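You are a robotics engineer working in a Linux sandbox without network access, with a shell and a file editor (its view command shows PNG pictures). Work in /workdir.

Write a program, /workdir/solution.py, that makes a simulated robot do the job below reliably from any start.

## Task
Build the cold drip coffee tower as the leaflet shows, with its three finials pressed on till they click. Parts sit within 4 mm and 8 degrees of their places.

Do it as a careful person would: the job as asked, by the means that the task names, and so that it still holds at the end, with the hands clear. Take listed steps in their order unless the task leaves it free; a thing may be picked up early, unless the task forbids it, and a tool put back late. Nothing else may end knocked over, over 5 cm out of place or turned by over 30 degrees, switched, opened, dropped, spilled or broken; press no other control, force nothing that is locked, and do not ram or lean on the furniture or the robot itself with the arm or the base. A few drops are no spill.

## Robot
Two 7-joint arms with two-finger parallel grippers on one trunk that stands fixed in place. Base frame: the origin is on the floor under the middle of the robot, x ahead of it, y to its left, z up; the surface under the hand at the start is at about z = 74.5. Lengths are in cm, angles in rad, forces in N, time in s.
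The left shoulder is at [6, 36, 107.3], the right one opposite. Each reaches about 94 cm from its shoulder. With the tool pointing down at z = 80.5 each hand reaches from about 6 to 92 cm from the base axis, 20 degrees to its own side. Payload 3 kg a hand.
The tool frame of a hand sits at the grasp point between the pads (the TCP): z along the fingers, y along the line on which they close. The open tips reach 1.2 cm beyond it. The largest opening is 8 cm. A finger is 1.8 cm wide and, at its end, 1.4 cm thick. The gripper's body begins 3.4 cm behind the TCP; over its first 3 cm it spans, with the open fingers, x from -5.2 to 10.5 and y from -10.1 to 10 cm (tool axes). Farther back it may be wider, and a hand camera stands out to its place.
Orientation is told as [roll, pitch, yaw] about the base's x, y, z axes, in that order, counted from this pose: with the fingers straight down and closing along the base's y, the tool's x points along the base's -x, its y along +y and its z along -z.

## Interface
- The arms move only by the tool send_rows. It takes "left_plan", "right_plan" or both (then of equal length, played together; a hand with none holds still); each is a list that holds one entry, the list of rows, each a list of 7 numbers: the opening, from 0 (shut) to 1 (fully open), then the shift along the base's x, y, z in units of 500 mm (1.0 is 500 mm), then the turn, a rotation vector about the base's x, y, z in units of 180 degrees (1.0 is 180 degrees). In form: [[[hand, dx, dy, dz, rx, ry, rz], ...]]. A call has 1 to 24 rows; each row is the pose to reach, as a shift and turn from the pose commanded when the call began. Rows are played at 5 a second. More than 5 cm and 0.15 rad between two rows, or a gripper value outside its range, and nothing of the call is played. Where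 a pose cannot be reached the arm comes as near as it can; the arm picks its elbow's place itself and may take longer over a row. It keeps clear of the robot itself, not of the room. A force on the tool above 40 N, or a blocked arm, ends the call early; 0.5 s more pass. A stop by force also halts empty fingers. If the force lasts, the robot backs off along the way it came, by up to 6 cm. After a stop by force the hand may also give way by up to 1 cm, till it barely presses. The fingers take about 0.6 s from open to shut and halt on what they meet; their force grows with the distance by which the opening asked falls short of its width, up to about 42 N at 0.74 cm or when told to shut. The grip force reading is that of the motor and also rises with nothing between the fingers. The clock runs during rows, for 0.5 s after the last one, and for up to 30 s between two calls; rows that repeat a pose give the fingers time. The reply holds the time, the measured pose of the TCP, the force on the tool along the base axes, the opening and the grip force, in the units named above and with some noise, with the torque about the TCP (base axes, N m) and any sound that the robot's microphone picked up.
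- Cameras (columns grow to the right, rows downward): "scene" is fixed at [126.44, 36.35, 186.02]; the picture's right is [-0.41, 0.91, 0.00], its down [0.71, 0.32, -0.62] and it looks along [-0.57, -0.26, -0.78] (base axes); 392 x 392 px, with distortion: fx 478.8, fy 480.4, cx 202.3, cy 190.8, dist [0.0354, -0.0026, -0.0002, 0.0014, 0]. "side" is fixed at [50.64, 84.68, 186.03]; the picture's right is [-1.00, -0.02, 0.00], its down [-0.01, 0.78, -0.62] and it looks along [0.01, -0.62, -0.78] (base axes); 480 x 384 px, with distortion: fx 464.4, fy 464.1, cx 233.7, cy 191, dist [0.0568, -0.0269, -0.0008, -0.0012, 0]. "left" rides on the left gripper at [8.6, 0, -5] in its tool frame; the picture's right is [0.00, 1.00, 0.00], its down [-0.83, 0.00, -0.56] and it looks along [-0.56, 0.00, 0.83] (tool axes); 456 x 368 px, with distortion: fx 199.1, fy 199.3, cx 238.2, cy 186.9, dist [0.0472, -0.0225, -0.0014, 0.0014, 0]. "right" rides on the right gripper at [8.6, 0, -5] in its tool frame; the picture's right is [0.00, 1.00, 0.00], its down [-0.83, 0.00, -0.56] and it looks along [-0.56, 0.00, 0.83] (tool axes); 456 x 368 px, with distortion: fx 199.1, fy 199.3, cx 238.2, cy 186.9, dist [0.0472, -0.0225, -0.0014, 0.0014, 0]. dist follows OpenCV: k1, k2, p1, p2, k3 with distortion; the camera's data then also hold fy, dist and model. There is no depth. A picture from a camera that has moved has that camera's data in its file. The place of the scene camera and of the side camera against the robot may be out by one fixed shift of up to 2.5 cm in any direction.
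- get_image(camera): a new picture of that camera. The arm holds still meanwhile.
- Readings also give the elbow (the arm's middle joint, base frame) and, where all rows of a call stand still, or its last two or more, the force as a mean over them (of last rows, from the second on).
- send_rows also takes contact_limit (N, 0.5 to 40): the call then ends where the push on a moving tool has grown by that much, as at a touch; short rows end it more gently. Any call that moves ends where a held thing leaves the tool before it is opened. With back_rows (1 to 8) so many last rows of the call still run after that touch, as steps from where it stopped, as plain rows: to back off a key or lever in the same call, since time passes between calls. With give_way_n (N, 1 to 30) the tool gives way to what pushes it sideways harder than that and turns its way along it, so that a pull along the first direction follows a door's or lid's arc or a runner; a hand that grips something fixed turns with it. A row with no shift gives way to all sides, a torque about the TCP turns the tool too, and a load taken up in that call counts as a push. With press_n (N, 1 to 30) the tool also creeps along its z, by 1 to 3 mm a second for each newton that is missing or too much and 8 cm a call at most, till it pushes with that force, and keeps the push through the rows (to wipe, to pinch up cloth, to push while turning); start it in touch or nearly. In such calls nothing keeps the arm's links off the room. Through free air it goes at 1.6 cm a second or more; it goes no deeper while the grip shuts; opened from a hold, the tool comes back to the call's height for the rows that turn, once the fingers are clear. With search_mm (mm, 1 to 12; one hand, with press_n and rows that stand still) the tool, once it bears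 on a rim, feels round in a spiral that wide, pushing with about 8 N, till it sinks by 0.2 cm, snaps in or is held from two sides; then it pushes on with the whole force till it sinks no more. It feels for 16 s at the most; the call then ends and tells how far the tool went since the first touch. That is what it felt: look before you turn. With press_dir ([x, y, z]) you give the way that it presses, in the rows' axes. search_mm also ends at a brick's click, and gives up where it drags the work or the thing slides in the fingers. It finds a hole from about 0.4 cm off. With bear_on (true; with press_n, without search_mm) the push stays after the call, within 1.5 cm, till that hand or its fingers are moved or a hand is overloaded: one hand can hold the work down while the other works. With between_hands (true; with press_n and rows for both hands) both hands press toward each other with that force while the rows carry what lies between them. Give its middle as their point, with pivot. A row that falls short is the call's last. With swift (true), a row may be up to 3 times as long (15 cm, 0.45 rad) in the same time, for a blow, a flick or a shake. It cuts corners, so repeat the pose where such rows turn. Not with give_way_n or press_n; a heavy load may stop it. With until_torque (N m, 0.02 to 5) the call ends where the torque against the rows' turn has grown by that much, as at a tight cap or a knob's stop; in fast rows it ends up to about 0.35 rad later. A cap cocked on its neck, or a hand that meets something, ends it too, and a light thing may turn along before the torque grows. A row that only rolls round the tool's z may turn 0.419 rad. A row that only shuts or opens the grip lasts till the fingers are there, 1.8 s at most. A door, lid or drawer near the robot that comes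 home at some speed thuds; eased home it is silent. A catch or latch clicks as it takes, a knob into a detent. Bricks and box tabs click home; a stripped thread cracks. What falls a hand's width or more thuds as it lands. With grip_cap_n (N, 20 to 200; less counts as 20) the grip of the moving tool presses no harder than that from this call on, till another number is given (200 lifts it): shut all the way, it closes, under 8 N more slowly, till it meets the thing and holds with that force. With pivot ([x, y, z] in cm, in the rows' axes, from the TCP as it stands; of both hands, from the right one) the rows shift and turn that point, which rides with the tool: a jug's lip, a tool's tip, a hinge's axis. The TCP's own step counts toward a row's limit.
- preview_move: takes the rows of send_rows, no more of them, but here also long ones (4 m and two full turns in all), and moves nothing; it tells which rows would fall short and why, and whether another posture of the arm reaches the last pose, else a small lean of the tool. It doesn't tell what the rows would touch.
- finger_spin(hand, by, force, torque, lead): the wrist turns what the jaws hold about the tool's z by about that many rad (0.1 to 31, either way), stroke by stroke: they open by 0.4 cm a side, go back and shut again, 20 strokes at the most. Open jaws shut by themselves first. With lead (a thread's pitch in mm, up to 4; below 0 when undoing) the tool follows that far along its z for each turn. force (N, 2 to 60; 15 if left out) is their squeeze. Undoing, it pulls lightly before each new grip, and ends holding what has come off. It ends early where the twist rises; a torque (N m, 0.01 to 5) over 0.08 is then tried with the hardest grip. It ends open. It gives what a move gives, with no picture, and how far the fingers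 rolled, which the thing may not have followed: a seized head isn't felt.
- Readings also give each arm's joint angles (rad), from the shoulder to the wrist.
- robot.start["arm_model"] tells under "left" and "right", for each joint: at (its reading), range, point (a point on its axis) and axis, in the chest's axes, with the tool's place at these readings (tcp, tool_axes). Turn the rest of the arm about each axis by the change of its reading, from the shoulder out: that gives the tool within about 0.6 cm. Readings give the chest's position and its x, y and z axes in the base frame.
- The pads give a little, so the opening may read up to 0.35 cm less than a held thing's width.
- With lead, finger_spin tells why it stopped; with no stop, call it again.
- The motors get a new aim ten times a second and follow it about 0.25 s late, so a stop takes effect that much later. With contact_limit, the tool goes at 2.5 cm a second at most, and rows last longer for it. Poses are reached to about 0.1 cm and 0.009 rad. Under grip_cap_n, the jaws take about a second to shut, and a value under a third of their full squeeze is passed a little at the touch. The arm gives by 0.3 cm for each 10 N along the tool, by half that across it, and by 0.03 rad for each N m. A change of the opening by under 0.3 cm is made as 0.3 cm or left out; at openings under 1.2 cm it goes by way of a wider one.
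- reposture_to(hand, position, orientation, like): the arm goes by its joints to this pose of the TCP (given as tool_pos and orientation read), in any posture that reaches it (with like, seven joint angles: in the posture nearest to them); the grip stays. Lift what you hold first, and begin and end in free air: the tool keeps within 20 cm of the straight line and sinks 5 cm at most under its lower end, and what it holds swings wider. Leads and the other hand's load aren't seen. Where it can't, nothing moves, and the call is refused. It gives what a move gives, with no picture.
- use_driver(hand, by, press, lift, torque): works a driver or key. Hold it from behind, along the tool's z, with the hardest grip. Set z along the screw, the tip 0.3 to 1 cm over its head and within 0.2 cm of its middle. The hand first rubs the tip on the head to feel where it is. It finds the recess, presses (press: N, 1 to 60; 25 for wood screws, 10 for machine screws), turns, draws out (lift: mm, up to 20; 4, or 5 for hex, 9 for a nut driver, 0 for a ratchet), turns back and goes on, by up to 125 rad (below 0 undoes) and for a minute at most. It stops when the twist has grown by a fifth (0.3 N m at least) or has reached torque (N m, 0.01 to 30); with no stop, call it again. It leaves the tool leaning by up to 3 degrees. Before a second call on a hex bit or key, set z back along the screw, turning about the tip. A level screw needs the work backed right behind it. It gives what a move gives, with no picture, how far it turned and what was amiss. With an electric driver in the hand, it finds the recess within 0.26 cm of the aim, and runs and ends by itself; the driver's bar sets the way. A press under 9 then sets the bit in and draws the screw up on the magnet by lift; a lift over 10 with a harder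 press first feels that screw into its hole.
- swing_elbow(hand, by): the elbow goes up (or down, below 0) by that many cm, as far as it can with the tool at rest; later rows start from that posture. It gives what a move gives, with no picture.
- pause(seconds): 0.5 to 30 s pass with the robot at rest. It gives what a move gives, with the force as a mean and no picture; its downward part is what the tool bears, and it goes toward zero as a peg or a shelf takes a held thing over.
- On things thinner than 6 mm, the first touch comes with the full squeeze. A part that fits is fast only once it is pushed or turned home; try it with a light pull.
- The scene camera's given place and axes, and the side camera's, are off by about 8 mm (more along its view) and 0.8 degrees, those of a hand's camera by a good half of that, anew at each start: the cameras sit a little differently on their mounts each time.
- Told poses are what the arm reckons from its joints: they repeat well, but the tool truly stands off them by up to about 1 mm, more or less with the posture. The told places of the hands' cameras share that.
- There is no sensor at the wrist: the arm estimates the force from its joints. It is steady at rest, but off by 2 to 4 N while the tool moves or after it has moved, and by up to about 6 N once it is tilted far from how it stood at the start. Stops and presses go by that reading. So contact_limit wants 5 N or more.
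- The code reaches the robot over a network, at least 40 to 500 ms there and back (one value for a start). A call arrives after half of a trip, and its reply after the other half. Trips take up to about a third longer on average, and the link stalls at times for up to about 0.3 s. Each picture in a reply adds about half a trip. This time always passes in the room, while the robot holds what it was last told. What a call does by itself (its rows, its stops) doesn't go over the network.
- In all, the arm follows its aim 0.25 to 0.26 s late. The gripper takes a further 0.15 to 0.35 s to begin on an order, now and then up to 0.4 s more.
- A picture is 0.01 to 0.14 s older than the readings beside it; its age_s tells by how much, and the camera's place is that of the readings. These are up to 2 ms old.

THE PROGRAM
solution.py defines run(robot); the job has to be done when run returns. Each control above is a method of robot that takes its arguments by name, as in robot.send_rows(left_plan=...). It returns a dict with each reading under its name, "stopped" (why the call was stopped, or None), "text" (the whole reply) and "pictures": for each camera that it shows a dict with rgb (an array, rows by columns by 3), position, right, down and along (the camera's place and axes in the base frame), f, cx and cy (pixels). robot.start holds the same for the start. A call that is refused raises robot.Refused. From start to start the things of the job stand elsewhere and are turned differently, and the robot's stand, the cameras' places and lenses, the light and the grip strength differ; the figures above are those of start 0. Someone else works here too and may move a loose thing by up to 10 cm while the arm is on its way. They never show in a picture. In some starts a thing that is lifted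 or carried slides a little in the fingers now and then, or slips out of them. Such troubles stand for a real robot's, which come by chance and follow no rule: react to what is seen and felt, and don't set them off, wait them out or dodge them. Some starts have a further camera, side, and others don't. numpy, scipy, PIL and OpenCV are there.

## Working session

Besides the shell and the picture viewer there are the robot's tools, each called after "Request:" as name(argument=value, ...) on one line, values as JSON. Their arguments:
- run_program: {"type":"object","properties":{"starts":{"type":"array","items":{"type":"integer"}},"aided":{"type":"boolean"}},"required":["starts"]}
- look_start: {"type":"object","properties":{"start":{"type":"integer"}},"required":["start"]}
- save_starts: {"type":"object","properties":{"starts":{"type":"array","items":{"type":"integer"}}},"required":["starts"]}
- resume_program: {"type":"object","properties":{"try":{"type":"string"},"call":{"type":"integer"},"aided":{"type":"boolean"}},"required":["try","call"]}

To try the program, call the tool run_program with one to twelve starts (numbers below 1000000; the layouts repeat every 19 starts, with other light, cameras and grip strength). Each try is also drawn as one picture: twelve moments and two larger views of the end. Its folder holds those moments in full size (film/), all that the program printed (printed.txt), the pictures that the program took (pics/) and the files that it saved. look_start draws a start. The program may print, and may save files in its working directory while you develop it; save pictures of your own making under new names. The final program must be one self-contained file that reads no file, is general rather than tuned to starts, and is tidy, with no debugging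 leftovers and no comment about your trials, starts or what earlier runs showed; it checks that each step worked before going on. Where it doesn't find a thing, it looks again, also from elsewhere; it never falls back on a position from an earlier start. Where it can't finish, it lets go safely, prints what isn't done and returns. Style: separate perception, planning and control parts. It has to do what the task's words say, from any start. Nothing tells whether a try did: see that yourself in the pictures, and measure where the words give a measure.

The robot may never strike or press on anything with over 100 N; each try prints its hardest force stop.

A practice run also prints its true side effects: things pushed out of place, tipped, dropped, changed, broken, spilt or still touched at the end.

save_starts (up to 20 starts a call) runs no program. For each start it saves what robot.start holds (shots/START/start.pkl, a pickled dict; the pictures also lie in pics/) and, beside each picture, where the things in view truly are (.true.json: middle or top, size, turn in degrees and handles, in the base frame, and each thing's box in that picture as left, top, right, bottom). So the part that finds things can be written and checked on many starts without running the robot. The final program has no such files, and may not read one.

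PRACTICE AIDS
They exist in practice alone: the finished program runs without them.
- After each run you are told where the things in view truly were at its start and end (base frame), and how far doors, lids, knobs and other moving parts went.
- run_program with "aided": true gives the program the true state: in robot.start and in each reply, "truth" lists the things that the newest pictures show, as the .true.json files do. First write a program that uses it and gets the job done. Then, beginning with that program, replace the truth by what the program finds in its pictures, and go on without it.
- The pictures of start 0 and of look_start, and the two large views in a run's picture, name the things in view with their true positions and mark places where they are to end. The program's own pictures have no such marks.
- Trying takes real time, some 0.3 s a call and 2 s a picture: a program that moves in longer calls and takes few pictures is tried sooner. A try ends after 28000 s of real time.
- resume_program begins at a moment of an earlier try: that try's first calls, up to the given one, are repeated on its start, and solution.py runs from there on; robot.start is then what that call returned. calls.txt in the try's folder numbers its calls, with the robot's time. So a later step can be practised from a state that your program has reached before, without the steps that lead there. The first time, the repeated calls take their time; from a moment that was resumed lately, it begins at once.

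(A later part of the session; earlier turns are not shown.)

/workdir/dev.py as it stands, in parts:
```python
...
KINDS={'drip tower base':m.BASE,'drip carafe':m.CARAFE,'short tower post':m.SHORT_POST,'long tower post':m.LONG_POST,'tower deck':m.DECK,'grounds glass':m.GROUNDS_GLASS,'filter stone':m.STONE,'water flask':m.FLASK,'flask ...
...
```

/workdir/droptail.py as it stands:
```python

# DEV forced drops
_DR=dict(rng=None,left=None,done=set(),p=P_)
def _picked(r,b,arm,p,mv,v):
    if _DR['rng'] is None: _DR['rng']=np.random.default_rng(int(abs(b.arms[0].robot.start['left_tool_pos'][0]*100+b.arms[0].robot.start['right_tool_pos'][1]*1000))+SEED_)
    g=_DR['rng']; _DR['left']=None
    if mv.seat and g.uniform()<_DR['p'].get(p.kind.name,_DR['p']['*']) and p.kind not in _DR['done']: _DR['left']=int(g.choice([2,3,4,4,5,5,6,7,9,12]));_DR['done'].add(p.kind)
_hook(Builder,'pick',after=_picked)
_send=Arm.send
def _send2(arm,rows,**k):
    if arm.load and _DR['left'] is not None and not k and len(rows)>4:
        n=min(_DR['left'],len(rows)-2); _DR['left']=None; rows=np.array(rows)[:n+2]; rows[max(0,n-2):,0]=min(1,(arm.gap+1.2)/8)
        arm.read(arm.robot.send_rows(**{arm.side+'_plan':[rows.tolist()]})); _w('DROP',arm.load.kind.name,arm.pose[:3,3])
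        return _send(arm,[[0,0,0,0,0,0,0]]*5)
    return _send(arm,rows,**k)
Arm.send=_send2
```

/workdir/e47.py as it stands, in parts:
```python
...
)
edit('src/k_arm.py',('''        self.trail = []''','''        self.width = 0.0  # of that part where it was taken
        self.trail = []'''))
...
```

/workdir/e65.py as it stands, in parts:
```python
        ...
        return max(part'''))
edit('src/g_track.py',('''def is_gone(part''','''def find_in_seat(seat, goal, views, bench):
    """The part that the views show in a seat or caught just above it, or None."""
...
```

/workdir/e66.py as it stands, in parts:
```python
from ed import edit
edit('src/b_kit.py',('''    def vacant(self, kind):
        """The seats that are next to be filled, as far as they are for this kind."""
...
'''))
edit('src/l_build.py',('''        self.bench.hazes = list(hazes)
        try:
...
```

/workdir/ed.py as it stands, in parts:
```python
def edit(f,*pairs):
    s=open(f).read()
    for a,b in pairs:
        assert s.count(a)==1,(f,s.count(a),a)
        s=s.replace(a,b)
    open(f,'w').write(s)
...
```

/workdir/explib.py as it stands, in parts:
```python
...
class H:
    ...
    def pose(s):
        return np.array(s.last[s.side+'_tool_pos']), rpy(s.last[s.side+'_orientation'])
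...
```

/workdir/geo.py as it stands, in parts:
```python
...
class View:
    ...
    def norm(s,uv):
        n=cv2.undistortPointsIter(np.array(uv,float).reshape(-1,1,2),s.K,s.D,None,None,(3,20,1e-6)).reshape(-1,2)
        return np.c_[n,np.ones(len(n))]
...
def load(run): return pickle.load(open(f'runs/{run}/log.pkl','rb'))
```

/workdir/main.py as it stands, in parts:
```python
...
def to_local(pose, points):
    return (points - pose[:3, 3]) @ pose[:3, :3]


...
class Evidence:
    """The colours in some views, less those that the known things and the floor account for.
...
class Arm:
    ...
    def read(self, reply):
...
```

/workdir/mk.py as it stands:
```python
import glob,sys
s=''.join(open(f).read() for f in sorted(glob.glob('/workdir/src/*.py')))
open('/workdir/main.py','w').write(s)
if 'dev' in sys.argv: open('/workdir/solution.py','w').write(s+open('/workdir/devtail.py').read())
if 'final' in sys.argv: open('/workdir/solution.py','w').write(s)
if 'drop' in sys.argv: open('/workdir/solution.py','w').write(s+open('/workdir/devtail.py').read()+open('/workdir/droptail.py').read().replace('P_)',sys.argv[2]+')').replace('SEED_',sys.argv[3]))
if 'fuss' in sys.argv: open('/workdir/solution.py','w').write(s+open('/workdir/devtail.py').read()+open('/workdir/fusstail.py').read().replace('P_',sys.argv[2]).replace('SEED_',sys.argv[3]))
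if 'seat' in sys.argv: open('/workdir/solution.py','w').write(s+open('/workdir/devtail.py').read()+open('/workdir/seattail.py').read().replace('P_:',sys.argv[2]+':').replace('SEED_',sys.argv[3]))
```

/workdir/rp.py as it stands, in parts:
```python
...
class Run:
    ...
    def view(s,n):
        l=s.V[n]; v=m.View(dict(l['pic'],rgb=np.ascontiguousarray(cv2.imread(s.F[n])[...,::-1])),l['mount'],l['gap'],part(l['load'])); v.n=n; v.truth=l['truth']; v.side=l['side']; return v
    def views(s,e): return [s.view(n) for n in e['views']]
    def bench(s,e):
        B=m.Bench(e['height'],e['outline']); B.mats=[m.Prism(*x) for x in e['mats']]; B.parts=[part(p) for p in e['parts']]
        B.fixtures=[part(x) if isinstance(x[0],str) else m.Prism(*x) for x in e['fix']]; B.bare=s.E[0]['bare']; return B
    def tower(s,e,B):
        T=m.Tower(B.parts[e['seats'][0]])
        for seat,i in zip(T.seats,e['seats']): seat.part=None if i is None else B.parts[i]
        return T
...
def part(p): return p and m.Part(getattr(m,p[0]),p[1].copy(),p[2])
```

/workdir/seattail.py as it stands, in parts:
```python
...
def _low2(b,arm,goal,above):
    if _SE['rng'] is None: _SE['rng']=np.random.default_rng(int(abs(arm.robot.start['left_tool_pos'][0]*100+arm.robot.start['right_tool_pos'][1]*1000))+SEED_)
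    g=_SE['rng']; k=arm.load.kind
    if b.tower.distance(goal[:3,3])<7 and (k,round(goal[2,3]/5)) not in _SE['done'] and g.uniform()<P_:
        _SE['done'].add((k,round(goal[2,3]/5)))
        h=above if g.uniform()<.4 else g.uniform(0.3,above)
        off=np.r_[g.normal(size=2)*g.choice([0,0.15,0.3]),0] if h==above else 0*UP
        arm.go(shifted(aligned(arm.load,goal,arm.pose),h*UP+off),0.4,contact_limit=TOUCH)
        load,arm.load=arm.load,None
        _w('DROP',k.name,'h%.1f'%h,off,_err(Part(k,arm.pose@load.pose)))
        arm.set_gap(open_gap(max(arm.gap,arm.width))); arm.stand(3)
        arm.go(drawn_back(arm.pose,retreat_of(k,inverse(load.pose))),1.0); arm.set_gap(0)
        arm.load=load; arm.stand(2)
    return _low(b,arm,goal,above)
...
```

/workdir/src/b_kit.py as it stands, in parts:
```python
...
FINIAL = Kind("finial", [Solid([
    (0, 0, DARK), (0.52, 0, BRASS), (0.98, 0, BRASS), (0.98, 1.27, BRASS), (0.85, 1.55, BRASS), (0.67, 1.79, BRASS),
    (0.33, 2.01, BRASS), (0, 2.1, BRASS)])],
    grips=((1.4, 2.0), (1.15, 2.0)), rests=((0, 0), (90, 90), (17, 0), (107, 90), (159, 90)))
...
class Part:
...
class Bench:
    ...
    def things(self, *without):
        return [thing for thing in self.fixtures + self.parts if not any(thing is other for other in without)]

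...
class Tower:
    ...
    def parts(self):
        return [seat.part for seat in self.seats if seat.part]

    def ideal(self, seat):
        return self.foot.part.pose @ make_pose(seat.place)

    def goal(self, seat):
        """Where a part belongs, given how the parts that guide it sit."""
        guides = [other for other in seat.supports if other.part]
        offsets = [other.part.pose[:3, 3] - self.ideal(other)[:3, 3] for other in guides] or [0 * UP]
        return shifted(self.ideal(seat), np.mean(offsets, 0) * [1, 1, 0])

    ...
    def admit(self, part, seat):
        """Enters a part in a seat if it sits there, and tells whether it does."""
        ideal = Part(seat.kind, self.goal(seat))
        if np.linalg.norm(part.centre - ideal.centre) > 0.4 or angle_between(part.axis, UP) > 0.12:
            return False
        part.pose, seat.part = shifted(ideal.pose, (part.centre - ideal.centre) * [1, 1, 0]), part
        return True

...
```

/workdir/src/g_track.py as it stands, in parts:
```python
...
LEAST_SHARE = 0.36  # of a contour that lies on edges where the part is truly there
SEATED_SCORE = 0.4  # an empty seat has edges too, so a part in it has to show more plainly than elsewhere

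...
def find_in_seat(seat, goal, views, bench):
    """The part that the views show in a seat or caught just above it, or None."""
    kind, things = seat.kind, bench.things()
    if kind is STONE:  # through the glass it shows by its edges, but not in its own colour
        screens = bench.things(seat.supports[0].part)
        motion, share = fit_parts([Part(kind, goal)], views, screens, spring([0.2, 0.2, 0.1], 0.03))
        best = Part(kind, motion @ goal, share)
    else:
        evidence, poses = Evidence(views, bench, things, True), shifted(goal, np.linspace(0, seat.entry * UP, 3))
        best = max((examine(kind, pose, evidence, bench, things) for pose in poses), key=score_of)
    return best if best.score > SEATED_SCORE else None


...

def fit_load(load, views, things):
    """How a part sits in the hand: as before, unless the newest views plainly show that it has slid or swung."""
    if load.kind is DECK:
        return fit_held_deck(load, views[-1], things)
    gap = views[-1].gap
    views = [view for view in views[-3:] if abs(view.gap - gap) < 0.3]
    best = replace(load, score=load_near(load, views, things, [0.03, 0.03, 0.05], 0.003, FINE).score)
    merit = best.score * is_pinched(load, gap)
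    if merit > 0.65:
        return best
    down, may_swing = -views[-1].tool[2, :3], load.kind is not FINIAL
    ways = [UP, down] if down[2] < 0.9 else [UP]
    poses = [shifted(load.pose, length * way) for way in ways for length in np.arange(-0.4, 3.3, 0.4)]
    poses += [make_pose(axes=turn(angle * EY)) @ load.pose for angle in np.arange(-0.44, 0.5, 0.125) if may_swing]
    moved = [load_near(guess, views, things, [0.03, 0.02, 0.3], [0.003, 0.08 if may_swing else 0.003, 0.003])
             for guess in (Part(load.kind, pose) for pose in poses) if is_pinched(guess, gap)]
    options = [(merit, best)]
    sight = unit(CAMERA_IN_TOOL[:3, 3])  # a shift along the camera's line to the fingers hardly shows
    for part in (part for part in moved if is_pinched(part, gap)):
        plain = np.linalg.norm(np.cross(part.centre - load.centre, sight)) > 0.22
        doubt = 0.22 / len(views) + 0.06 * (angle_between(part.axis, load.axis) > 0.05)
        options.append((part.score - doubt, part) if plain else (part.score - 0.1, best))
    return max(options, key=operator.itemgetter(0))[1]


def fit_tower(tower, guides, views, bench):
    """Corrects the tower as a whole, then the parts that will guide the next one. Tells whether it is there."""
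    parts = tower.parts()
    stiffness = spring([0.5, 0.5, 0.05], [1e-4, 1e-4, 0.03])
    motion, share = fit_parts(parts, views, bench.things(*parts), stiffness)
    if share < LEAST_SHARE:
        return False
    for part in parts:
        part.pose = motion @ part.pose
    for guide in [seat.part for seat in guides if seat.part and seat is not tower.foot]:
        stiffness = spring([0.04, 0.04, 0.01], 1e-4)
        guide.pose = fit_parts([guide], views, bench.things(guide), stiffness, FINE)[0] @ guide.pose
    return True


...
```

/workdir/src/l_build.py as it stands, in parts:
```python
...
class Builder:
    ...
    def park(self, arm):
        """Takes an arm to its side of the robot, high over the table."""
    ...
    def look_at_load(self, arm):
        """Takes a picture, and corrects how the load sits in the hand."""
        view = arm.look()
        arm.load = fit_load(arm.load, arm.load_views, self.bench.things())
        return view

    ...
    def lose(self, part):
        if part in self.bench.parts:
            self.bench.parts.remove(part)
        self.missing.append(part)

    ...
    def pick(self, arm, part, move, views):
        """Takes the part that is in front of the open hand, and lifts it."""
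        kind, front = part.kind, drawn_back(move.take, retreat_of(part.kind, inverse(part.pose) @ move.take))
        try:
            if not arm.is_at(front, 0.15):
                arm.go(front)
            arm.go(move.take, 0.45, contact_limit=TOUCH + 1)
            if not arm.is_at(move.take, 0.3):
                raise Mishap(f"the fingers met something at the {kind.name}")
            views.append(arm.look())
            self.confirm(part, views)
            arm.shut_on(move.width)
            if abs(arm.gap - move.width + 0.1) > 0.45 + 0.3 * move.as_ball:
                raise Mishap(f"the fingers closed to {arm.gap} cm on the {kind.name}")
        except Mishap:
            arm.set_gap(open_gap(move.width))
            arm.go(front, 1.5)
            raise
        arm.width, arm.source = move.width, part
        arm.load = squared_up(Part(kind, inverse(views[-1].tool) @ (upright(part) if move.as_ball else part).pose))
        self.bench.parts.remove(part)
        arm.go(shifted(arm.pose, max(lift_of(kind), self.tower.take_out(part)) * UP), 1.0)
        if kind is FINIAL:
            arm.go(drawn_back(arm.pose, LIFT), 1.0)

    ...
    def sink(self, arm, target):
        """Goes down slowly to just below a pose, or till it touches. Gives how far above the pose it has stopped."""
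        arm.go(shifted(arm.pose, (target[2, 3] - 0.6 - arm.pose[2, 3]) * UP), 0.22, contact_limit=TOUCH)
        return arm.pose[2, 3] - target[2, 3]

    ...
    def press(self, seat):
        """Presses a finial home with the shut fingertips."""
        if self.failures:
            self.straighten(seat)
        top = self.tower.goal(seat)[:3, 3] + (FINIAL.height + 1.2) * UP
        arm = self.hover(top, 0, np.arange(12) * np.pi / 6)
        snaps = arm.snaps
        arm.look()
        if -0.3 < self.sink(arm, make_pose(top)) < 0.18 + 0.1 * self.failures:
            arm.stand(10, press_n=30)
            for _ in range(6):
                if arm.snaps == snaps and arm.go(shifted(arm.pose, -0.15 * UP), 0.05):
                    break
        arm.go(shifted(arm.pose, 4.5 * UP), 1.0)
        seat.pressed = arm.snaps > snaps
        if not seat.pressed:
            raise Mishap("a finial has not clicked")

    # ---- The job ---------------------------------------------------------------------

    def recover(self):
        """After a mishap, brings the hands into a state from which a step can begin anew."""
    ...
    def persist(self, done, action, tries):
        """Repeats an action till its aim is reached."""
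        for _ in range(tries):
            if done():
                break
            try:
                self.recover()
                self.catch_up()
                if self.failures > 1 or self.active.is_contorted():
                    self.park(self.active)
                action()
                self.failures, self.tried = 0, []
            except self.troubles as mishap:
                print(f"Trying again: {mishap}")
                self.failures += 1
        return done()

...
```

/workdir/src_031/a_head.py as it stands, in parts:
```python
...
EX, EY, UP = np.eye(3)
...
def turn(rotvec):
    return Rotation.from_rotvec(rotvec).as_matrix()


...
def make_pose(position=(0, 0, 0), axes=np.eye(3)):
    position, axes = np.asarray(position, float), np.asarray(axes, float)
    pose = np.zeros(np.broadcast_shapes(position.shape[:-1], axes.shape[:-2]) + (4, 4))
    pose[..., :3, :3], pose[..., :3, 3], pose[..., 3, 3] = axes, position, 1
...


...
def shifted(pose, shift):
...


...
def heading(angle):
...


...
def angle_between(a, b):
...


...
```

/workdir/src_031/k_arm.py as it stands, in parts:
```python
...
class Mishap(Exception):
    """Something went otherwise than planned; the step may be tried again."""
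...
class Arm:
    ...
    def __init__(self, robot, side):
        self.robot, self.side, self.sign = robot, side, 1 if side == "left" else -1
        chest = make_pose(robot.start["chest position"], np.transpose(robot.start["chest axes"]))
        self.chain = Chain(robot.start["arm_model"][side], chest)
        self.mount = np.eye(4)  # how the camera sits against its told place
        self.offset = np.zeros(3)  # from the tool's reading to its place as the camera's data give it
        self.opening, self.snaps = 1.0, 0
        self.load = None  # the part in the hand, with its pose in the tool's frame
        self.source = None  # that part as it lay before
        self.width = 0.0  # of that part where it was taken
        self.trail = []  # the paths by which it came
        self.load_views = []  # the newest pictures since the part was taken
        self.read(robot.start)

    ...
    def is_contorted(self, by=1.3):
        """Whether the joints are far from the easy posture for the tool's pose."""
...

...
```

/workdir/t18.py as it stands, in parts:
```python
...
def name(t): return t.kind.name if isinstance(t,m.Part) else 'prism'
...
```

```bash
cd /workdir && cat > e67.py <<'EOF'
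from ed import edit
edit('src/b_kit.py',('''        ideal = Part(seat.kind, self.goal(seat))
        if np.linalg.norm(part.centre - ideal.centre) > 0.4 or angle_between(part.axis, UP) > 0.12:
            return False
''','''        ideal = Part(seat.kind, self.goal(seat))
        off, lean = (0.75, 0.7) if seat.kind is FINIAL else (0.4, 0.12)  # a finial can be set upright on its pin
        if np.linalg.norm(part.centre - ideal.centre) > off or angle_between(part.axis, UP) > lean:
            return False
'''))
edit('src/g_track.py',('''        evidence, poses = Evidence(views, bench, things, True), shifted(goal, np.linspace(0, seat.entry * UP, 3))
        best = max''','''        leaning = shifted(goal, 0.35 * UP) @ make_pose(axes=turn(0.45 * heading(np.arange(6) * np.pi / 3)))
        poses = np.r_[shifted(goal, np.linspace(0, seat.entry * UP, 3)), leaning[:6 * (not kind.keyed)]]
        evidence = Evidence(views, bench, things, keen=True)
        best = max'''),
('''def fit_load(load, views, things):
    """How a part sits in the hand: as before, unless the newest views plainly show that it has slid or swung."""
''','''def fit_load(load, views, things, first_down):
    """How a part sits in the hand: as before, unless the newest views plainly show that it has swung, or slid
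    along the fingers or down. First down is the way down, in the tool's axes, when the part was taken."""
'''),
('''    down, may_swing = -views[-1].tool[2, :3], load.kind is not FINIAL
    ways = [UP, down] if down[2] < 0.9 else [UP]
''','''    ways, may_swing = [UP], load.kind is not FINIAL
    for down in (first_down, -views[-1].tool[2, :3]):
        ways += [down] * bool(max(down @ way for way in ways) < 0.96)
'''))
edit('src/k_arm.py',('''        self.width = 0.0  # of that part where it was taken
''','''        self.width = 0.0  # of that part where it was taken
        self.first_down = UP  # the way down then, in the tool's axes
'''))
edit('src/l_build.py',('''arm.load_views, self.bench.things())''','''arm.load_views, self.bench.things(), arm.first_down)'''),
('''        arm.width, arm.source = move.width, part
''','''        arm.width, arm.source, arm.first_down = move.width, part, -arm.pose[2, :3]
'''),
('''        if -0.3 < self.sink(arm, make_pose(top)) < 0.18 + 0.1 * self.failures:
''','''        proud = self.sink(arm, make_pose(top))
        if -0.3 < proud < 0.18 + 0.1 * self.failures:
'''),
('''        seat.pressed = arm.snaps > snaps
        if not seat.pressed:
''','''        seat.pressed = arm.snaps > snaps
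        if proud < -0.45:
            self.lose(seat.part)
            seat.part = None
            raise Mishap("a finial is not on its pin")
        if not seat.pressed:
'''),
('''                if self.failures > 1 or self.active.is_contorted():
                    self.park(self.active)
                action()
''','''                if self.failures > 1 or self.active.is_contorted():
                    self.park(self.active)
                if not done():
                    action()
'''))
EOF
python e67.py && sed -i 's/_hook(globals(),.fit_load.,before=lambda l,v,th:_ev(.load.,v,load=_pk(l)),after=lambda r,l,v,th:/_hook(globals(),"fit_load",before=lambda l,v,th,d:_ev("load",v,load=_pk(l),down=d),after=lambda r,l,v,th,d:/' devtail.py && python mk.py && grep -n "def make_pose" -A8 src/a_head.py && cat > t73.py <<'EOF'
from rp import *
import sys
m.SEATED_SCORE=-1
def score(T,seat,views,B):
    g=T.goal(seat)
    p=m.find_in_seat(seat,g,views,B)
    return p.score,np.linalg.norm(p.centre-m.Part(seat.kind,g).centre),np.degrees(m.angle_between(p.axis,m.UP))
for d in sys.argv[1:]:
    R=Run(d); last=None
    for e in R.E:
        if e['ev']=='tower': last=e
        if e['ev']=='seat':
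            B=R.bench(e);T=R.tower(e,B);seat=T.seats[e['seat']];B.parts.pop(e['part'])
            full=score(T,seat,[R.view(e['first']),R.view(e['first']+1)],B)
            vs=R.views(last)[:2]
            empty=score(T,seat,vs,B)
            print(d[-2:],seat.kind.name.ljust(14),'full %.2f d%.1f t%.0f'%full,' empty %.2f'%empty[0],flush=True)
EOF
export OMP_NUM_THREADS=1; (python t73.py 030_start63 030_start64 030_start65 > o1.txt 2>&1 &  python t73.py 030_start66 030_start67 030_start68 > o2.txt 2>&1; wait); cat o1.txt o2.txt | sort -k2,3 -s | awk '{k=substr($0,4,14); s=substr($0,19); gsub("full ","",s); gsub(" empty ","|",s); a[k]=a[k] " ; " s} END{for(k in a) print k a[k]}'
```

```text
42:def make_pose(position=(0, 0, 0), axes=np.eye(3)):
43-    position, axes = np.asarray(position, float), np.asarray(axes, float)
44-    pose = np.zeros(np.broadcast_shapes(position.shape[:-1], axes.shape[:-2]) + (4, 4))
45-    pose[..., :3, :3], pose[..., :3, 3], pose[..., 3, 3] = axes, position, 1
46-    return pose
47-
48-
49-def inverse(pose):
50-    back = np.swapaxes(pose[..., :3, :3], -1, -2)
grounds glass  ; 0.56 d0.2 t0 |0.19 ; 0.61 d0.1 t1 |0.16 ; 0.60 d0.2 t0 |0.15 ; 0.55 d0.1 t0 |0.22 ; 0.58 d0.1 t0 |0.20 ; 0.59 d0.1 t0 |0.15
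flask          ; 0.50 d0.2 t0 |0.18 ; 0.42 d0.0 t0 |0.37 ; 0.49 d0.1 t0 |0.20 ; 0.56 d0.1 t0 |0.24 ; 0.58 d0.1 t0 |0.14 ; 0.61 d0.1 t0 |0.14
short post     ; 0.60 d0.1 t0 |0.21 ; 0.52 d0.1 t0 |0.20 ; 0.61 d0.1 t0 |0.26 ; 0.49 d0.1 t0 |0.22 ; 0.69 d0.1 t0 |0.25 ; 0.68 d0.1 t0 |0.19 ; 0.68 d0.1 t0 |0.24 ; 0.54 d0.0 t0 |0.20 ; 0.65 d0.1 t0 |0.24 ; 0.60 d0.1 t0 |0.22 ; 0.62 d0.1 t0 |0.22 ; 0.51 d0.1 t0 |0.19 ; 0.53 d0.1 t0 |0.24 ; 0.69 d0.1 t0 |0.18 ; 0.55 d0.2 t0 |0.20 ; 0.55 d0.1 t0 |0.17 ; 0.60 d0.1 t0 |0.25 ; 0.59 d0.0 t0 |0.23
carafe         ; 0.54 d0.1 t0 |0.17 ; 0.51 d0.1 t0 |0.22 ; 0.58 d0.1 t0 |0.20 ; 0.49 d0.1 t0 |0.20 ; 0.48 d0.1 t0 |0.23 ; 0.53 d0.1 t0 |0.19
lid            ; 0.54 d0.1 t0 |0.27 ; 0.53 d0.2 t0 |0.25 ; 0.46 d0.1 t0 |0.23 ; 0.46 d0.1 t0 |0.24 ; 0.56 d0.1 t0 |0.24 ; 0.46 d0.1 t0 |0.26
long post      ; 0.59 d0.1 t0 |0.12 ; 0.75 d0.1 t0 |0.14 ; 0.72 d0.1 t0 |0.21 ; 0.67 d0.1 t0 |0.12 ; 0.71 d0.1 t0 |0.25 ; 0.70 d0.1 t0 |0.13 ; 0.65 d0.1 t0 |0.00 ; 0.63 d0.1 t0 |0.16 ; 0.70 d0.1 t0 |0.11 ; 0.58 d0.1 t0 |0.13 ; 0.63 d0.1 t0 |0.15 ; 0.63 d0.1 t0 |0.12 ; 0.67 d0.1 t0 |0.22 ; 0.69 d0.1 t0 |0.15 ; 0.69 d0.1 t0 |0.16 ; 0.69 d0.1 t0 |0.22 ; 0.74 d0.1 t0 |0.15 ; 0.72 d0.1 t0 |0.16
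deck           ; 0.66 d0.0 t0 |0.20 ; 0.68 d0.0 t0 |0.21 ; 0.65 d0.1 t0 |0.22 ; 0.64 d0.0 t0 |0.21 ; 0.70 d0.0 t0 |0.23 ; 0.58 d0.1 t0 |0.20 ; 0.70 d0.1 t0 |0.18 ; 0.65 d0.1 t0 |0.20 ; 0.66 d0.1 t0 |0.23 ; 0.65 d0.1 t0 |0.21 ; 0.65 d0.1 t0 |0.19 ; 0.67 d0.1 t0 |0.19
finial         ; 0.55 d0.1 t3 |0.30 ; 0.50 d0.1 t2 |0.23 ; 0.54 d0.1 t5 |0.24 ; 0.58 d0.0 t2 |0.27 ; 0.52 d0.1 t2 |0.20 ; 0.50 d0.0 t1 |0.22 ; 0.54 d0.1 t9 |0.23 ; 0.52 d0.1 t2 |0.26 ; 0.44 d0.2 t6 |0.34 ; 0.55 d0.0 t1 |0.19 ; 0.54 d0.0 t1 |0.23 ; 0.52 d0.0 t1 |0.23 ; 0.63 d0.1 t2 |0.30 ; 0.49 d0.1 t3 |0.17 ; 0.52 d0.0 t1 |0.19 ; 0.46 d0.1 t4 |0.25 ; 0.49 d0.1 t3 |0.24 ; 0.47 d0.1 t2 |0.19
filter stone   ; 0.57 d0.1 t0 |0.21 ; 0.51 d0.1 t0 |0.26 ; 0.65 d0.1 t0 |0.31 ; 0.46 d0.1 t0 |0.24 ; 0.58 d0.1 t0 |0.23 ; 0.58 d0.1 t0 |0.22
```

```bash
cd /workdir && sed -i 's/^SEATED_SCORE = 0.4 /SEATED_SCORE = 0.38 /' src/g_track.py && python mk.py && cat src_031/*.py > main_old.py && cat > t74.py <<'EOF'
from rp import *
import sys,inspect,re
src=open('main_old.py').read(); i=src.index('def fit_load('); j=src.index('def fit_tower(')
exec(src[i:j].replace('def fit_load','def fit_load_old'),m.__dict__)
n=k=0
for d in sys.argv[1:]:
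    R=Run(d); first=None
    for e in R.E:
        if e['ev']=='confirm': first=-R.view(e['views'][-1]).tool[2,:3]
        if e['ev']=='load' and e['load'][0]!='DECK':
            V=R.views(e); down=-V[-1].tool[2,:3]; n+=1
            if first[2]>.96 and not .9<down[2]<.96: continue
            k+=1
            B=R.bench(e); load=part(e['load'])
            a=m.fit_load_old(load,V,B.things()); b=m.fit_load(load,V,B.things(),first)
            if np.abs(a.pose-b.pose).max()>1e-6:
                T=[t for t in V[-1].truth if KINDS.get(t['name']) is load.kind]
                tc=min((m.to_local(V[-1].tool,np.array([t['centre']]))[0] for t in T),key=np.linalg.norm) if T else 0
                print(d,e['views'],load.kind.name,'old',a.centre-tc,round(a.score,2),'new',b.centre-tc,round(b.score,2),flush=True)
print(n,k)
EOF
export OMP_NUM_THREADS=1; (python t74.py 030_start6{3,4,5,6,7,8} > o1.txt 2>&1 &  python t74.py 032_start{69,70,71,72,73,74} > o2.txt 2>&1; wait); cat o1.txt o2.txt
```

```text
299 34
032_start74 [92, 93, 94] grounds glass old [-1.44  0.21 -1.81] 0.19 new [-0.28  0.28 -0.15] 0.42
032_start74 [93, 94, 95] grounds glass old [-1.45  0.12 -1.74] 0.19 new [-0.29  0.19 -0.13] 0.46
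232 28
```

```bash
cd /workdir && sed -i 's/h=above if g.uniform()<.4/h=above if g.uniform()<.75/; s/g.choice(\[0,0.15,0.3\])/g.choice([0.15,0.3,0.5])/' seattail.py && python mk.py seat 0.55 2 && python -c "import solution" && awk 'length>120' main.py | wc -l
```

```text
0
```

Request:
run_program(starts=[75,76,77,78,79,80,81,82], aided=true)

```text
start 75: the program ran to its end; ended at 1502 s after 1045 calls; force stops 0; side effects: none; picture: runs/033_start75/film.png
truly, at the start (base frame, cm): drip tower base middle [49.8, 16.0, 76.3], turned -97.0 degrees; drip carafe middle [50.8, 31.5, 79.3], turned -75.0 degrees; short tower post middle [60.5, 42.2, 81.8], turned -93.0 degrees; long tower post middle [65.6, -4.6, 82.4], turned -96.0 degrees; short tower post middle [60.3, 37.7, 81.8], turned -93.0 degrees; long tower post middle [65.1, -9.1, 82.4], turned -96.0 degrees; short tower post middle [60.1, 33.2, 81.8], turned -93.0 degrees; long tower post middle [64.7, -13.6, 82.4], turned -96.0 degrees; tower deck middle [44.3, 50.1, 77.1], turned -93.0 degrees; tower deck middle [47.5, -19.0, 77.1], turned -96.0 degrees; grounds glass middle [63.5, 48.3, 79.9], turned -83.0 degrees; filter stone middle [42.3, 29.5, 78.6], turned 94.0 degrees; water flask middle [75.7, -28.6, 77.5], turned -114.0 degrees; flask lid middle [56.9, -6.2, 77.0], turned -96.0 degrees; finial middle [45.8, 5.0, 75.5], turned -179.0 degrees; finial middle [44.5, -4.9, 76.5], turned 98.0 degrees
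truly, at the end (base frame, cm): drip tower base middle [49.8, 16.0, 76.3], turned -97.0 degrees; drip carafe middle [49.9, 16.1, 80.5], turned -72.0 degrees; short tower post middle [55.9, 15.3, 83.0], turned -143.0 degrees; long tower post middle [46.1, 11.1, 95.0], turned -87.0 degrees; short tower post middle [47.4, 21.7, 83.0], turned -93.0 degrees; short tower post middle [46.1, 11.1, 83.0], turned -100.0 degrees; long tower post middle [56.0, 15.3, 95.0], turned -74.0 degrees; tower deck middle [49.8, 16.0, 100.6], turned -97.0 degrees; tower deck middle [49.8, 16.0, 87.6], turned -96.0 degrees; grounds glass middle [49.8, 16.0, 89.8], turned -92.0 degrees; filter stone middle [49.8, 15.9, 92.0], turned 93.0 degrees; water flask middle [49.8, 16.0, 102.9], turned -70.0 degrees; flask lid middle [49.8, 16.0, 109.5], turned -99.0 degrees; finial middle [46.1, 11.0, 102.1], turned -52.0 degrees; finial middle [47.3, 21.7, 102.1], turned 98.0 degrees; finial middle [56.0, 15.3, 102.1], turned -17.0 degrees
Trying again: the short post slipped out of the left hand
Trying again: the deck slipped out of the left hand
Trying again: the long post slipped out of the left hand
Trying again: the deck slipped out of the left hand
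Trying again: the finial slipped out of the right hand
Trying again: a finial has not clicked
Trying again: the flask slipped out of the right hand
The tower is built.

start 76: the program ran to its end; ended at 1314 s after 954 calls; force stops 0; side effects: none; picture: runs/033_start76/film.png
truly, at the start (base frame, cm): drip tower base middle [44.1, 3.4, 76.3], turned 85.0 degrees; drip carafe middle [51.9, 23.2, 79.3], turned -86.0 degrees; short tower post middle [62.9, 30.4, 81.8], turned -86.0 degrees; long tower post middle [63.0, -14.3, 82.4], turned -96.0 degrees; short tower post middle [63.2, 25.9, 81.8], turned -86.0 degrees; long tower post middle [62.5, -18.8, 82.4], turned -96.0 degrees; short tower post middle [63.5, 21.4, 81.8], turned -86.0 degrees; long tower post middle [62.0, -23.2, 82.4], turned -96.0 degrees; tower deck middle [46.0, 36.5, 77.1], turned -86.0 degrees; tower deck middle [44.8, -28.6, 77.1], turned -96.0 degrees; grounds glass middle [74.6, 38.3, 77.3], turned 104.0 degrees; filter stone middle [36.3, 23.6, 78.6], turned 28.0 degrees; water flask middle [65.1, -33.0, 80.4], turned 3.0 degrees; flask lid middle [54.3, -15.8, 77.0], turned -96.0 degrees; finial middle [46.0, -10.5, 76.5], turned -60.0 degrees; finial middle [41.7, -16.2, 76.5], turned -90.0 degrees
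truly, at the end (base frame, cm): drip tower base middle [44.1, 3.4, 76.3], turned 85.0 degrees; drip carafe middle [44.2, 3.3, 80.5], turned -91.0 degrees; short tower post middle [47.7, 8.5, 83.0], turned -102.0 degrees; long tower post middle [46.7, -2.3, 94.9], turned -92.0 degrees; short tower post middle [46.7, -2.2, 83.0], turned -171.0 degrees; long tower post middle [37.9, 3.9, 94.9], turned -97.0 degrees; short tower post middle [37.9, 3.9, 83.0], turned -52.0 degrees; long tower post middle [47.7, 8.5, 94.9], turned -97.0 degrees; tower deck middle [44.1, 3.4, 100.6], turned -155.0 degrees; tower deck middle [44.1, 3.4, 87.6], turned 85.0 degrees; grounds glass middle [44.2, 3.4, 89.8], turned 164.0 degrees; filter stone middle [44.2, 3.3, 92.0], turned 27.0 degrees; water flask middle [44.2, 3.3, 102.9], turned 6.0 degrees; flask lid middle [44.1, 3.3, 109.5], turned -94.0 degrees; finial middle [46.7, -2.3, 102.1], turned -61.0 degrees; finial middle [47.7, 8.5, 102.1], turned -89.0 degrees
Trying again: the carafe slipped out of the left hand
Trying again: the carafe slipped out of the left hand
Trying again: the short post slipped out of the left hand
Trying again: the deck slipped out of the right hand
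Trying again: the grounds glass slipped out of the left hand
Trying again: the filter stone slipped out of the left hand
Trying again: the long post slipped out of the right hand
Trying again: the finial slipped out of the right hand
Trying again: the flask slipped out of the right hand
The tower is built.

start 77: the program ran to its end; ended at 800 s after 583 calls; force stops 0; side effects: none; picture: runs/033_start77/film.png
truly, at the start (base frame, cm): drip tower base middle [54.8, 3.6, 76.3], turned -102.0 degrees; drip carafe middle [61.8, 18.6, 79.0], turned 179.0 degrees; short tower post middle [69.6, 31.5, 81.8], turned -89.0 degrees; long tower post middle [67.2, -12.4, 82.4], turned -85.0 degrees; short tower post middle [69.6, 27.0, 81.8], turned -89.0 degrees; long tower post middle [67.6, -16.9, 82.4], turned -85.0 degrees; short tower post middle [69.6, 22.5, 81.8], turned -89.0 degrees; long tower post middle [68.1, -21.4, 82.4], turned -85.0 degrees; tower deck middle [53.0, 38.6, 77.1], turned -89.0 degrees; tower deck middle [52.3, -30.1, 77.1], turned -85.0 degrees; grounds glass middle [69.5, 56.1, 77.3], turned -173.0 degrees; filter stone middle [46.8, 18.2, 78.7], turned -141.0 degrees; water flask middle [73.7, -34.6, 80.4], turned 88.0 degrees; flask lid middle [59.0, -15.7, 77.0], turned -85.0 degrees; finial middle [46.3, -12.1, 76.5], turned 38.0 degrees; finial middle [44.6, -19.5, 76.5], turned -107.0 degrees
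truly, at the end (base frame, cm): drip tower base middle [54.8, 3.6, 76.3], turned -102.0 degrees; drip carafe middle [54.7, 3.5, 80.5], turned -164.0 degrees; short tower post middle [60.9, 2.3, 83.0], turned -63.0 degrees; long tower post middle [67.2, -12.4, 82.4], turned -85.0 degrees; short tower post middle [52.9, 9.5, 83.0], turned -55.0 degrees; long tower post middle [67.6, -16.9, 82.4], turned -85.0 degrees; short tower post middle [11.5, 15.6, 5.5], turned 58.0 degrees; long tower post middle [68.1, -21.4, 82.4], turned -85.0 degrees; tower deck middle [53.0, 38.6, 77.1], turned -89.0 degrees; tower deck middle [52.3, -30.1, 77.1], turned -85.0 degrees; grounds glass middle [69.5, 56.1, 77.3], turned -173.0 degrees; filter stone middle [46.8, 18.2, 78.7], turned -141.0 degrees; water flask middle [73.7, -34.6, 80.4], turned 88.0 degrees; flask lid middle [59.0, -15.7, 77.0], turned -85.0 degrees; finial middle [46.3, -12.1, 76.5], turned 38.0 degrees; finial middle [44.6, -19.5, 76.5], turned -107.0 degrees
Trying again: the carafe slipped out of the left hand
Trying again: the short post slipped out of the left hand
Giving up: no short post is to be found
Not done: short post, deck, grounds glass, filter stone, long post, deck, finial, flask, lid.

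start 78: the program ran to its end; ended at 1928 s after 1273 calls; force stops 0; side effects: none; picture: runs/033_start78/film.png
truly, at the start (base frame, cm): drip tower base middle [58.6, 0.5, 76.3], turned 79.0 degrees; drip carafe middle [64.7, 18.5, 79.3], turned 161.0 degrees; short tower post middle [74.2, 27.6, 81.8], turned -91.0 degrees; long tower post middle [73.0, -18.0, 82.4], turned -90.0 degrees; short tower post middle [74.1, 23.1, 81.8], turned -91.0 degrees; long tower post middle [73.0, -22.5, 82.4], turned -90.0 degrees; short tower post middle [74.0, 18.6, 81.8], turned -91.0 degrees; long tower post middle [73.0, -27.0, 82.4], turned -90.0 degrees; tower deck middle [57.8, 35.2, 77.1], turned -91.0 degrees; tower deck middle [56.5, -34.2, 77.1], turned -90.0 degrees; grounds glass middle [82.7, 31.0, 77.3], turned -130.0 degrees; filter stone middle [49.3, 23.0, 79.1], turned -15.0 degrees; water flask middle [75.6, -43.4, 80.4], turned 113.0 degrees; flask lid middle [66.3, -19.9, 77.0], turned -153.0 degrees; finial middle [58.1, -22.4, 76.5], turned -4.0 degrees; finial middle [59.8, -14.3, 75.5], turned -92.0 degrees
truly, at the end (base frame, cm): drip tower base middle [58.6, 0.5, 76.3], turned 79.0 degrees; drip carafe middle [58.6, 0.5, 80.5], turned 148.0 degrees; short tower post middle [60.6, -5.4, 83.0], turned -103.0 degrees; long tower post middle [73.0, -18.0, 82.4], turned -90.0 degrees; short tower post middle [52.5, 1.7, 83.1], turned -94.0 degrees; long tower post middle [73.0, -22.5, 82.4], turned -90.0 degrees; short tower post middle [62.7, 5.2, 83.1], turned -122.0 degrees; long tower post middle [73.0, -27.0, 82.4], turned -90.0 degrees; tower deck middle [83.1, 51.0, 74.9], turned -90.0 degrees; tower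 deck middle [59.3, -0.1, 89.8], turned -41.0 degrees; grounds glass middle [82.7, 31.0, 77.3], turned -130.0 degrees; filter stone middle [49.3, 23.0, 79.1], turned -15.0 degrees; water flask middle [75.6, -43.4, 80.4], turned 113.0 degrees; flask lid middle [66.3, -19.9, 77.0], turned -153.0 degrees; finial middle [58.1, -22.4, 76.5], turned -4.0 degrees; finial middle [59.8, -14.3, 75.5], turned -92.0 degrees
Trying again: the short post slipped out of the left hand
Trying again: the deck slipped out of the right hand
Trying again: the deck does not go in
Trying again: the tower is not where it was
Trying again: the tower is not where it was
Trying again: the tower is not where it was
Trying again: the tower is not where it was
Trying again: the tower is not where it was
Trying again: the tower is not where it was
Trying again: the tower is not where it was
Trying again: the tower is not where it was
Trying again: the tower is not where it was
Trying again: the tower is not where it was
Trying again: the tower is not where it was
Trying again: the tower is not where it was
Trying again: the tower is not where it was
Trying again: the tower is not where it was
Trying again: the tower is not where it was
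Giving up: the tries for the deck are used up
Not done: deck, grounds glass, filter stone, long post, deck, finial, flask, lid.

start 79: the program ran to its end; ended at 1368 s after 890 calls; force stops 0; side effects: none; picture: runs/033_start79/film.png
truly, at the start (base frame, cm): drip tower base middle [58.9, -1.2, 76.3], turned -77.0 degrees; drip carafe middle [60.8, 13.9, 79.0], turned 69.0 degrees; short tower post middle [68.0, 27.0, 81.8], turned -90.0 degrees; long tower post middle [68.2, -17.7, 82.4], turned -89.0 degrees; short tower post middle [68.0, 22.5, 81.8], turned -90.0 degrees; long tower post middle [68.3, -22.2, 82.4], turned -89.0 degrees; short tower post middle [68.0, 18.0, 81.8], turned -90.0 degrees; long tower post middle [68.4, -26.7, 82.4], turned -89.0 degrees; tower deck middle [51.5, 34.2, 77.1], turned -90.0 degrees; tower deck middle [52.1, -34.3, 77.1], turned -89.0 degrees; grounds glass middle [75.2, 41.9, 77.7], turned 98.0 degrees; filter stone middle [47.2, 22.9, 79.1], turned -178.0 degrees; water flask middle [82.3, -38.0, 77.5], turned 92.0 degrees; flask lid middle [59.7, -20.4, 77.0], turned -89.0 degrees; finial middle [52.9, -13.5, 75.5], turned -168.0 degrees; finial middle [48.1, -23.2, 76.5], turned -116.0 degrees
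truly, at the end (base frame, cm): drip tower base middle [58.9, -1.3, 76.3], turned -76.0 degrees; drip carafe middle [58.7, -1.3, 80.5], turned 60.0 degrees; short tower post middle [57.1, -7.3, 83.0], turned -139.0 degrees; long tower post middle [64.9, 0.2, 95.0], turned -111.0 degrees; short tower post middle [64.9, 0.2, 83.0], turned -119.0 degrees; long tower post middle [57.1, -7.3, 94.9], turned -33.0 degrees; short tower post middle [54.6, 3.2, 83.0], turned -87.0 degrees; long tower post middle [54.6, 3.2, 94.9], turned -98.0 degrees; tower deck middle [58.8, -1.2, 100.6], turned -76.0 degrees; tower deck middle [58.9, -1.3, 87.6], turned -77.0 degrees; grounds glass middle [58.9, -1.3, 89.8], turned 93.0 degrees; filter stone middle [58.8, -1.3, 92.0], turned -164.0 degrees; water flask middle [58.8, -1.2, 102.9], turned 31.0 degrees; flask lid middle [58.7, -1.2, 109.5], turned -88.0 degrees; finial middle [57.1, -7.3, 102.1], turned -93.0 degrees; finial middle [54.6, 3.2, 102.1], turned -113.0 degrees
Trying again: the carafe slipped out of the left hand
Trying again: the short post slipped out of the left hand
Trying again: the grounds glass slipped out of the left hand
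Trying again: the long post slipped out of the right hand
Trying again: the long post slipped out of the right hand
Trying again: the finial slipped out of the right hand
Trying again: the lid slipped out of the right hand
The tower is built.

start 80: the program ran to its end; ended at 1168 s after 758 calls; force stops 0; side effects: none; picture: runs/033_start80/film.png
truly, at the start (base frame, cm): drip tower base middle [57.9, 5.7, 76.3], turned 63.0 degrees; drip carafe middle [62.7, 25.9, 79.3], turned -112.0 degrees; short tower post middle [71.2, 32.4, 81.8], turned -89.0 degrees; long tower post middle [72.1, -13.3, 82.4], turned -89.0 degrees; short tower post middle [71.3, 27.9, 81.8], turned -89.0 degrees; long tower post middle [72.2, -17.8, 82.4], turned -89.0 degrees; short tower post middle [71.4, 23.4, 81.8], turned -89.0 degrees; long tower post middle [72.3, -22.3, 82.4], turned -89.0 degrees; tower deck middle [54.6, 39.2, 77.1], turned -89.0 degrees; tower deck middle [56.0, -29.9, 77.1], turned -89.0 degrees; grounds glass middle [69.5, 43.3, 80.1], turned -89.0 degrees; filter stone middle [50.9, 25.4, 79.1], turned -89.0 degrees; water flask middle [77.5, -29.6, 80.4], turned 100.0 degrees; flask lid middle [64.0, -12.2, 77.0], turned -132.0 degrees; finial middle [57.9, -19.1, 76.5], turned 99.0 degrees; finial middle [56.4, -15.3, 76.5], turned -3.0 degrees
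truly, at the end (base frame, cm): drip tower base middle [58.0, 5.7, 76.3], turned 63.0 degrees; drip carafe middle [57.8, 5.8, 80.5], turned -138.0 degrees; short tower post middle [63.1, 9.1, 83.0], turned -49.0 degrees; long tower post middle [58.3, -0.4, 94.9], turned -82.0 degrees; short tower post middle [58.3, -0.4, 83.0], turned -94.0 degrees; long tower post middle [52.4, 8.5, 94.9], turned -83.0 degrees; short tower post middle [52.4, 8.5, 83.0], turned -76.0 degrees; long tower post middle [63.1, 9.2, 94.9], turned -102.0 degrees; tower deck middle [58.0, 5.7, 87.6], turned -57.0 degrees; tower deck middle [57.9, 5.8, 100.6], turned -57.0 degrees; grounds glass middle [58.0, 5.7, 89.8], turned -89.0 degrees; filter stone middle [58.1, 5.8, 92.0], turned -88.0 degrees; water flask middle [57.9, 5.8, 102.9], turned 98.0 degrees; flask lid middle [57.9, 5.8, 109.5], turned -132.0 degrees; finial middle [63.1, 9.2, 102.1], turned 99.0 degrees; finial middle [52.4, 8.5, 102.1], turned -3.0 degrees
Trying again: the carafe slipped out of the left hand
Trying again: the short post slipped out of the left hand
Trying again: the deck slipped out of the left hand
Trying again: the grounds glass slipped out of the left hand
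Trying again: the finial slipped out of the right hand
The tower is built.

start 81: the program ran to its end; ended at 983 s after 617 calls; force stops 0; side effects: none; picture: runs/033_start81/film.png
truly, at the start (base frame, cm): drip tower base middle [50.7, 9.9, 76.3], turned 75.0 degrees; drip carafe middle [48.9, 30.9, 79.3], turned -90.0 degrees; short tower post middle [63.0, 37.0, 81.8], turned -92.0 degrees; long tower post middle [64.1, -8.8, 82.4], turned -93.0 degrees; short tower post middle [63.0, 32.5, 81.8], turned -90.0 degrees; long tower post middle [63.8, -13.3, 82.4], turned -93.0 degrees; short tower post middle [63.0, 28.0, 81.8], turned -90.0 degrees; long tower post middle [63.6, -17.8, 82.4], turned -93.0 degrees; tower deck middle [46.5, 44.2, 77.1], turned -90.0 degrees; tower deck middle [46.7, -24.1, 77.1], turned -93.0 degrees; grounds glass middle [77.2, 43.9, 77.3], turned 34.0 degrees; filter stone middle [67.5, 54.2, 78.6], turned 61.0 degrees; water flask middle [59.0, -34.7, 80.4], turned -167.0 degrees; flask lid middle [55.5, -10.9, 77.0], turned -93.0 degrees; finial middle [42.8, -7.7, 76.5], turned 127.0 degrees; finial middle [57.0, -3.6, 75.5], turned 164.0 degrees
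truly, at the end (base frame, cm): drip tower base middle [50.7, 9.9, 76.3], turned 75.0 degrees; drip carafe middle [50.7, 9.8, 80.5], turned -118.0 degrees; short tower post middle [55.0, 14.3, 83.0], turned -154.0 degrees; long tower post middle [64.1, -8.8, 82.4], turned -93.0 degrees; short tower post middle [52.4, 3.9, 83.0], turned -84.0 degrees; long tower post middle [63.8, -13.3, 82.4], turned -93.0 degrees; short tower post middle [57.1, -4.2, 75.5], turned -101.0 degrees; long tower post middle [63.6, -17.8, 82.4], turned -93.0 degrees; tower deck middle [46.5, 44.2, 77.1], turned -90.0 degrees; tower deck middle [46.7, -24.1, 77.1], turned -93.0 degrees; grounds glass middle [77.2, 43.9, 77.3], turned 34.0 degrees; filter stone middle [67.5, 54.2, 78.6], turned 61.0 degrees; water flask middle [59.0, -34.7, 80.4], turned -167.0 degrees; flask lid middle [55.5, -10.9, 77.0], turned -93.0 degrees; finial middle [43.5, -12.8, 76.5], turned 128.0 degrees; finial middle [54.3, 60.1, 75.5], turned -133.0 degrees
Trying again: the carafe slipped out of the left hand
Trying again: the short post slipped out of the left hand
Trying again: no grip was found for the short post
Trying again: no grip was found for the short post
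Trying again: no grip was found for the short post
Trying again: no grip was found for the short post
Trying again: no grip was found for the short post
Trying again: no grip was found for the short post
Trying again: no grip was found for the short post
Trying again: no grip was found for the short post
Trying again: no grip was found for the short post
Trying again: no grip was found for the short post
Trying again: no grip was found for the short post
Trying again: no grip was found for the short post
Trying again: no grip was found for the short post
Trying again: no grip was found for the short post
Trying again: no grip was found for the short post
Trying again: no grip was found for the short post
Trying again: no grip was found for the short post
Trying again: no grip was found for the short post
Trying again: no grip was found for the short post
Trying again: no grip was found for the short post
Trying again: no grip was found for the short post
Giving up: the tries for the short post are used up
Not done: short post, deck, grounds glass, filter stone, long post, deck, finial, flask, lid.

start 82: the program ran to its end; ended at 1292 s after 872 calls; force stops 0; side effects: none; picture: runs/033_start82/film.png
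truly, at the start (base frame, cm): drip tower base middle [56.6, 11.7, 76.3], turned 27.0 degrees; drip carafe middle [57.7, 30.4, 79.3], turned 34.0 degrees; short tower post middle [65.8, 36.8, 81.8], turned -92.0 degrees; long tower post middle [68.0, -8.0, 82.4], turned -90.0 degrees; short tower post middle [65.7, 32.3, 81.8], turned -92.0 degrees; long tower post middle [68.0, -12.5, 82.4], turned -90.0 degrees; short tower post middle [65.5, 27.8, 81.8], turned -92.0 degrees; long tower post middle [68.0, -17.0, 82.4], turned -90.0 degrees; tower deck middle [49.6, 44.6, 77.1], turned -92.0 degrees; tower deck middle [51.5, -24.2, 77.1], turned -90.0 degrees; grounds glass middle [69.7, 59.9, 77.3], turned -17.0 degrees; filter stone middle [48.3, 30.3, 79.1], turned 159.0 degrees; water flask middle [81.6, -20.3, 77.5], turned 99.0 degrees; flask lid middle [59.5, -10.5, 77.0], turned -90.0 degrees; finial middle [52.0, -8.0, 76.5], turned -90.0 degrees; finial middle [52.9, -12.5, 76.5], turned -114.0 degrees
truly, at the end (base frame, cm): drip tower base middle [56.6, 11.6, 76.3], turned 27.0 degrees; drip carafe middle [56.5, 11.5, 80.5], turned -2.0 degrees; short tower post middle [62.8, 11.3, 83.0], turned -47.0 degrees; long tower post middle [53.2, 6.3, 94.9], turned -97.0 degrees; short tower post middle [53.2, 6.3, 83.0], turned -82.0 degrees; long tower post middle [62.8, 11.2, 95.0], turned -89.0 degrees; short tower post middle [53.8, 17.1, 83.0], turned -78.0 degrees; long tower post middle [53.8, 17.0, 94.9], turned -113.0 degrees; tower deck middle [56.6, 11.6, 100.6], turned -93.0 degrees; tower deck middle [56.6, 11.6, 87.6], turned -93.0 degrees; grounds glass middle [56.6, 11.7, 89.8], turned 175.0 degrees; filter stone middle [56.7, 11.6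, 92.0], turned 161.0 degrees; water flask middle [56.6, 11.6, 102.9], turned 132.0 degrees; flask lid middle [56.7, 11.6, 109.5], turned -89.0 degrees; finial middle [53.8, 17.0, 102.1], turned -89.0 degrees; finial middle [62.9, 11.2, 102.1], turned -113.0 degrees
Trying again: the carafe slipped out of the left hand
Trying again: the short post slipped out of the left hand
Trying again: the deck slipped out of the right hand
Trying again: the long post slipped out of the right hand
Trying again: the finial slipped out of the left hand
Trying again: the flask slipped out of the right hand
Trying again: the lid slipped out of the left hand
The tower is built.
```

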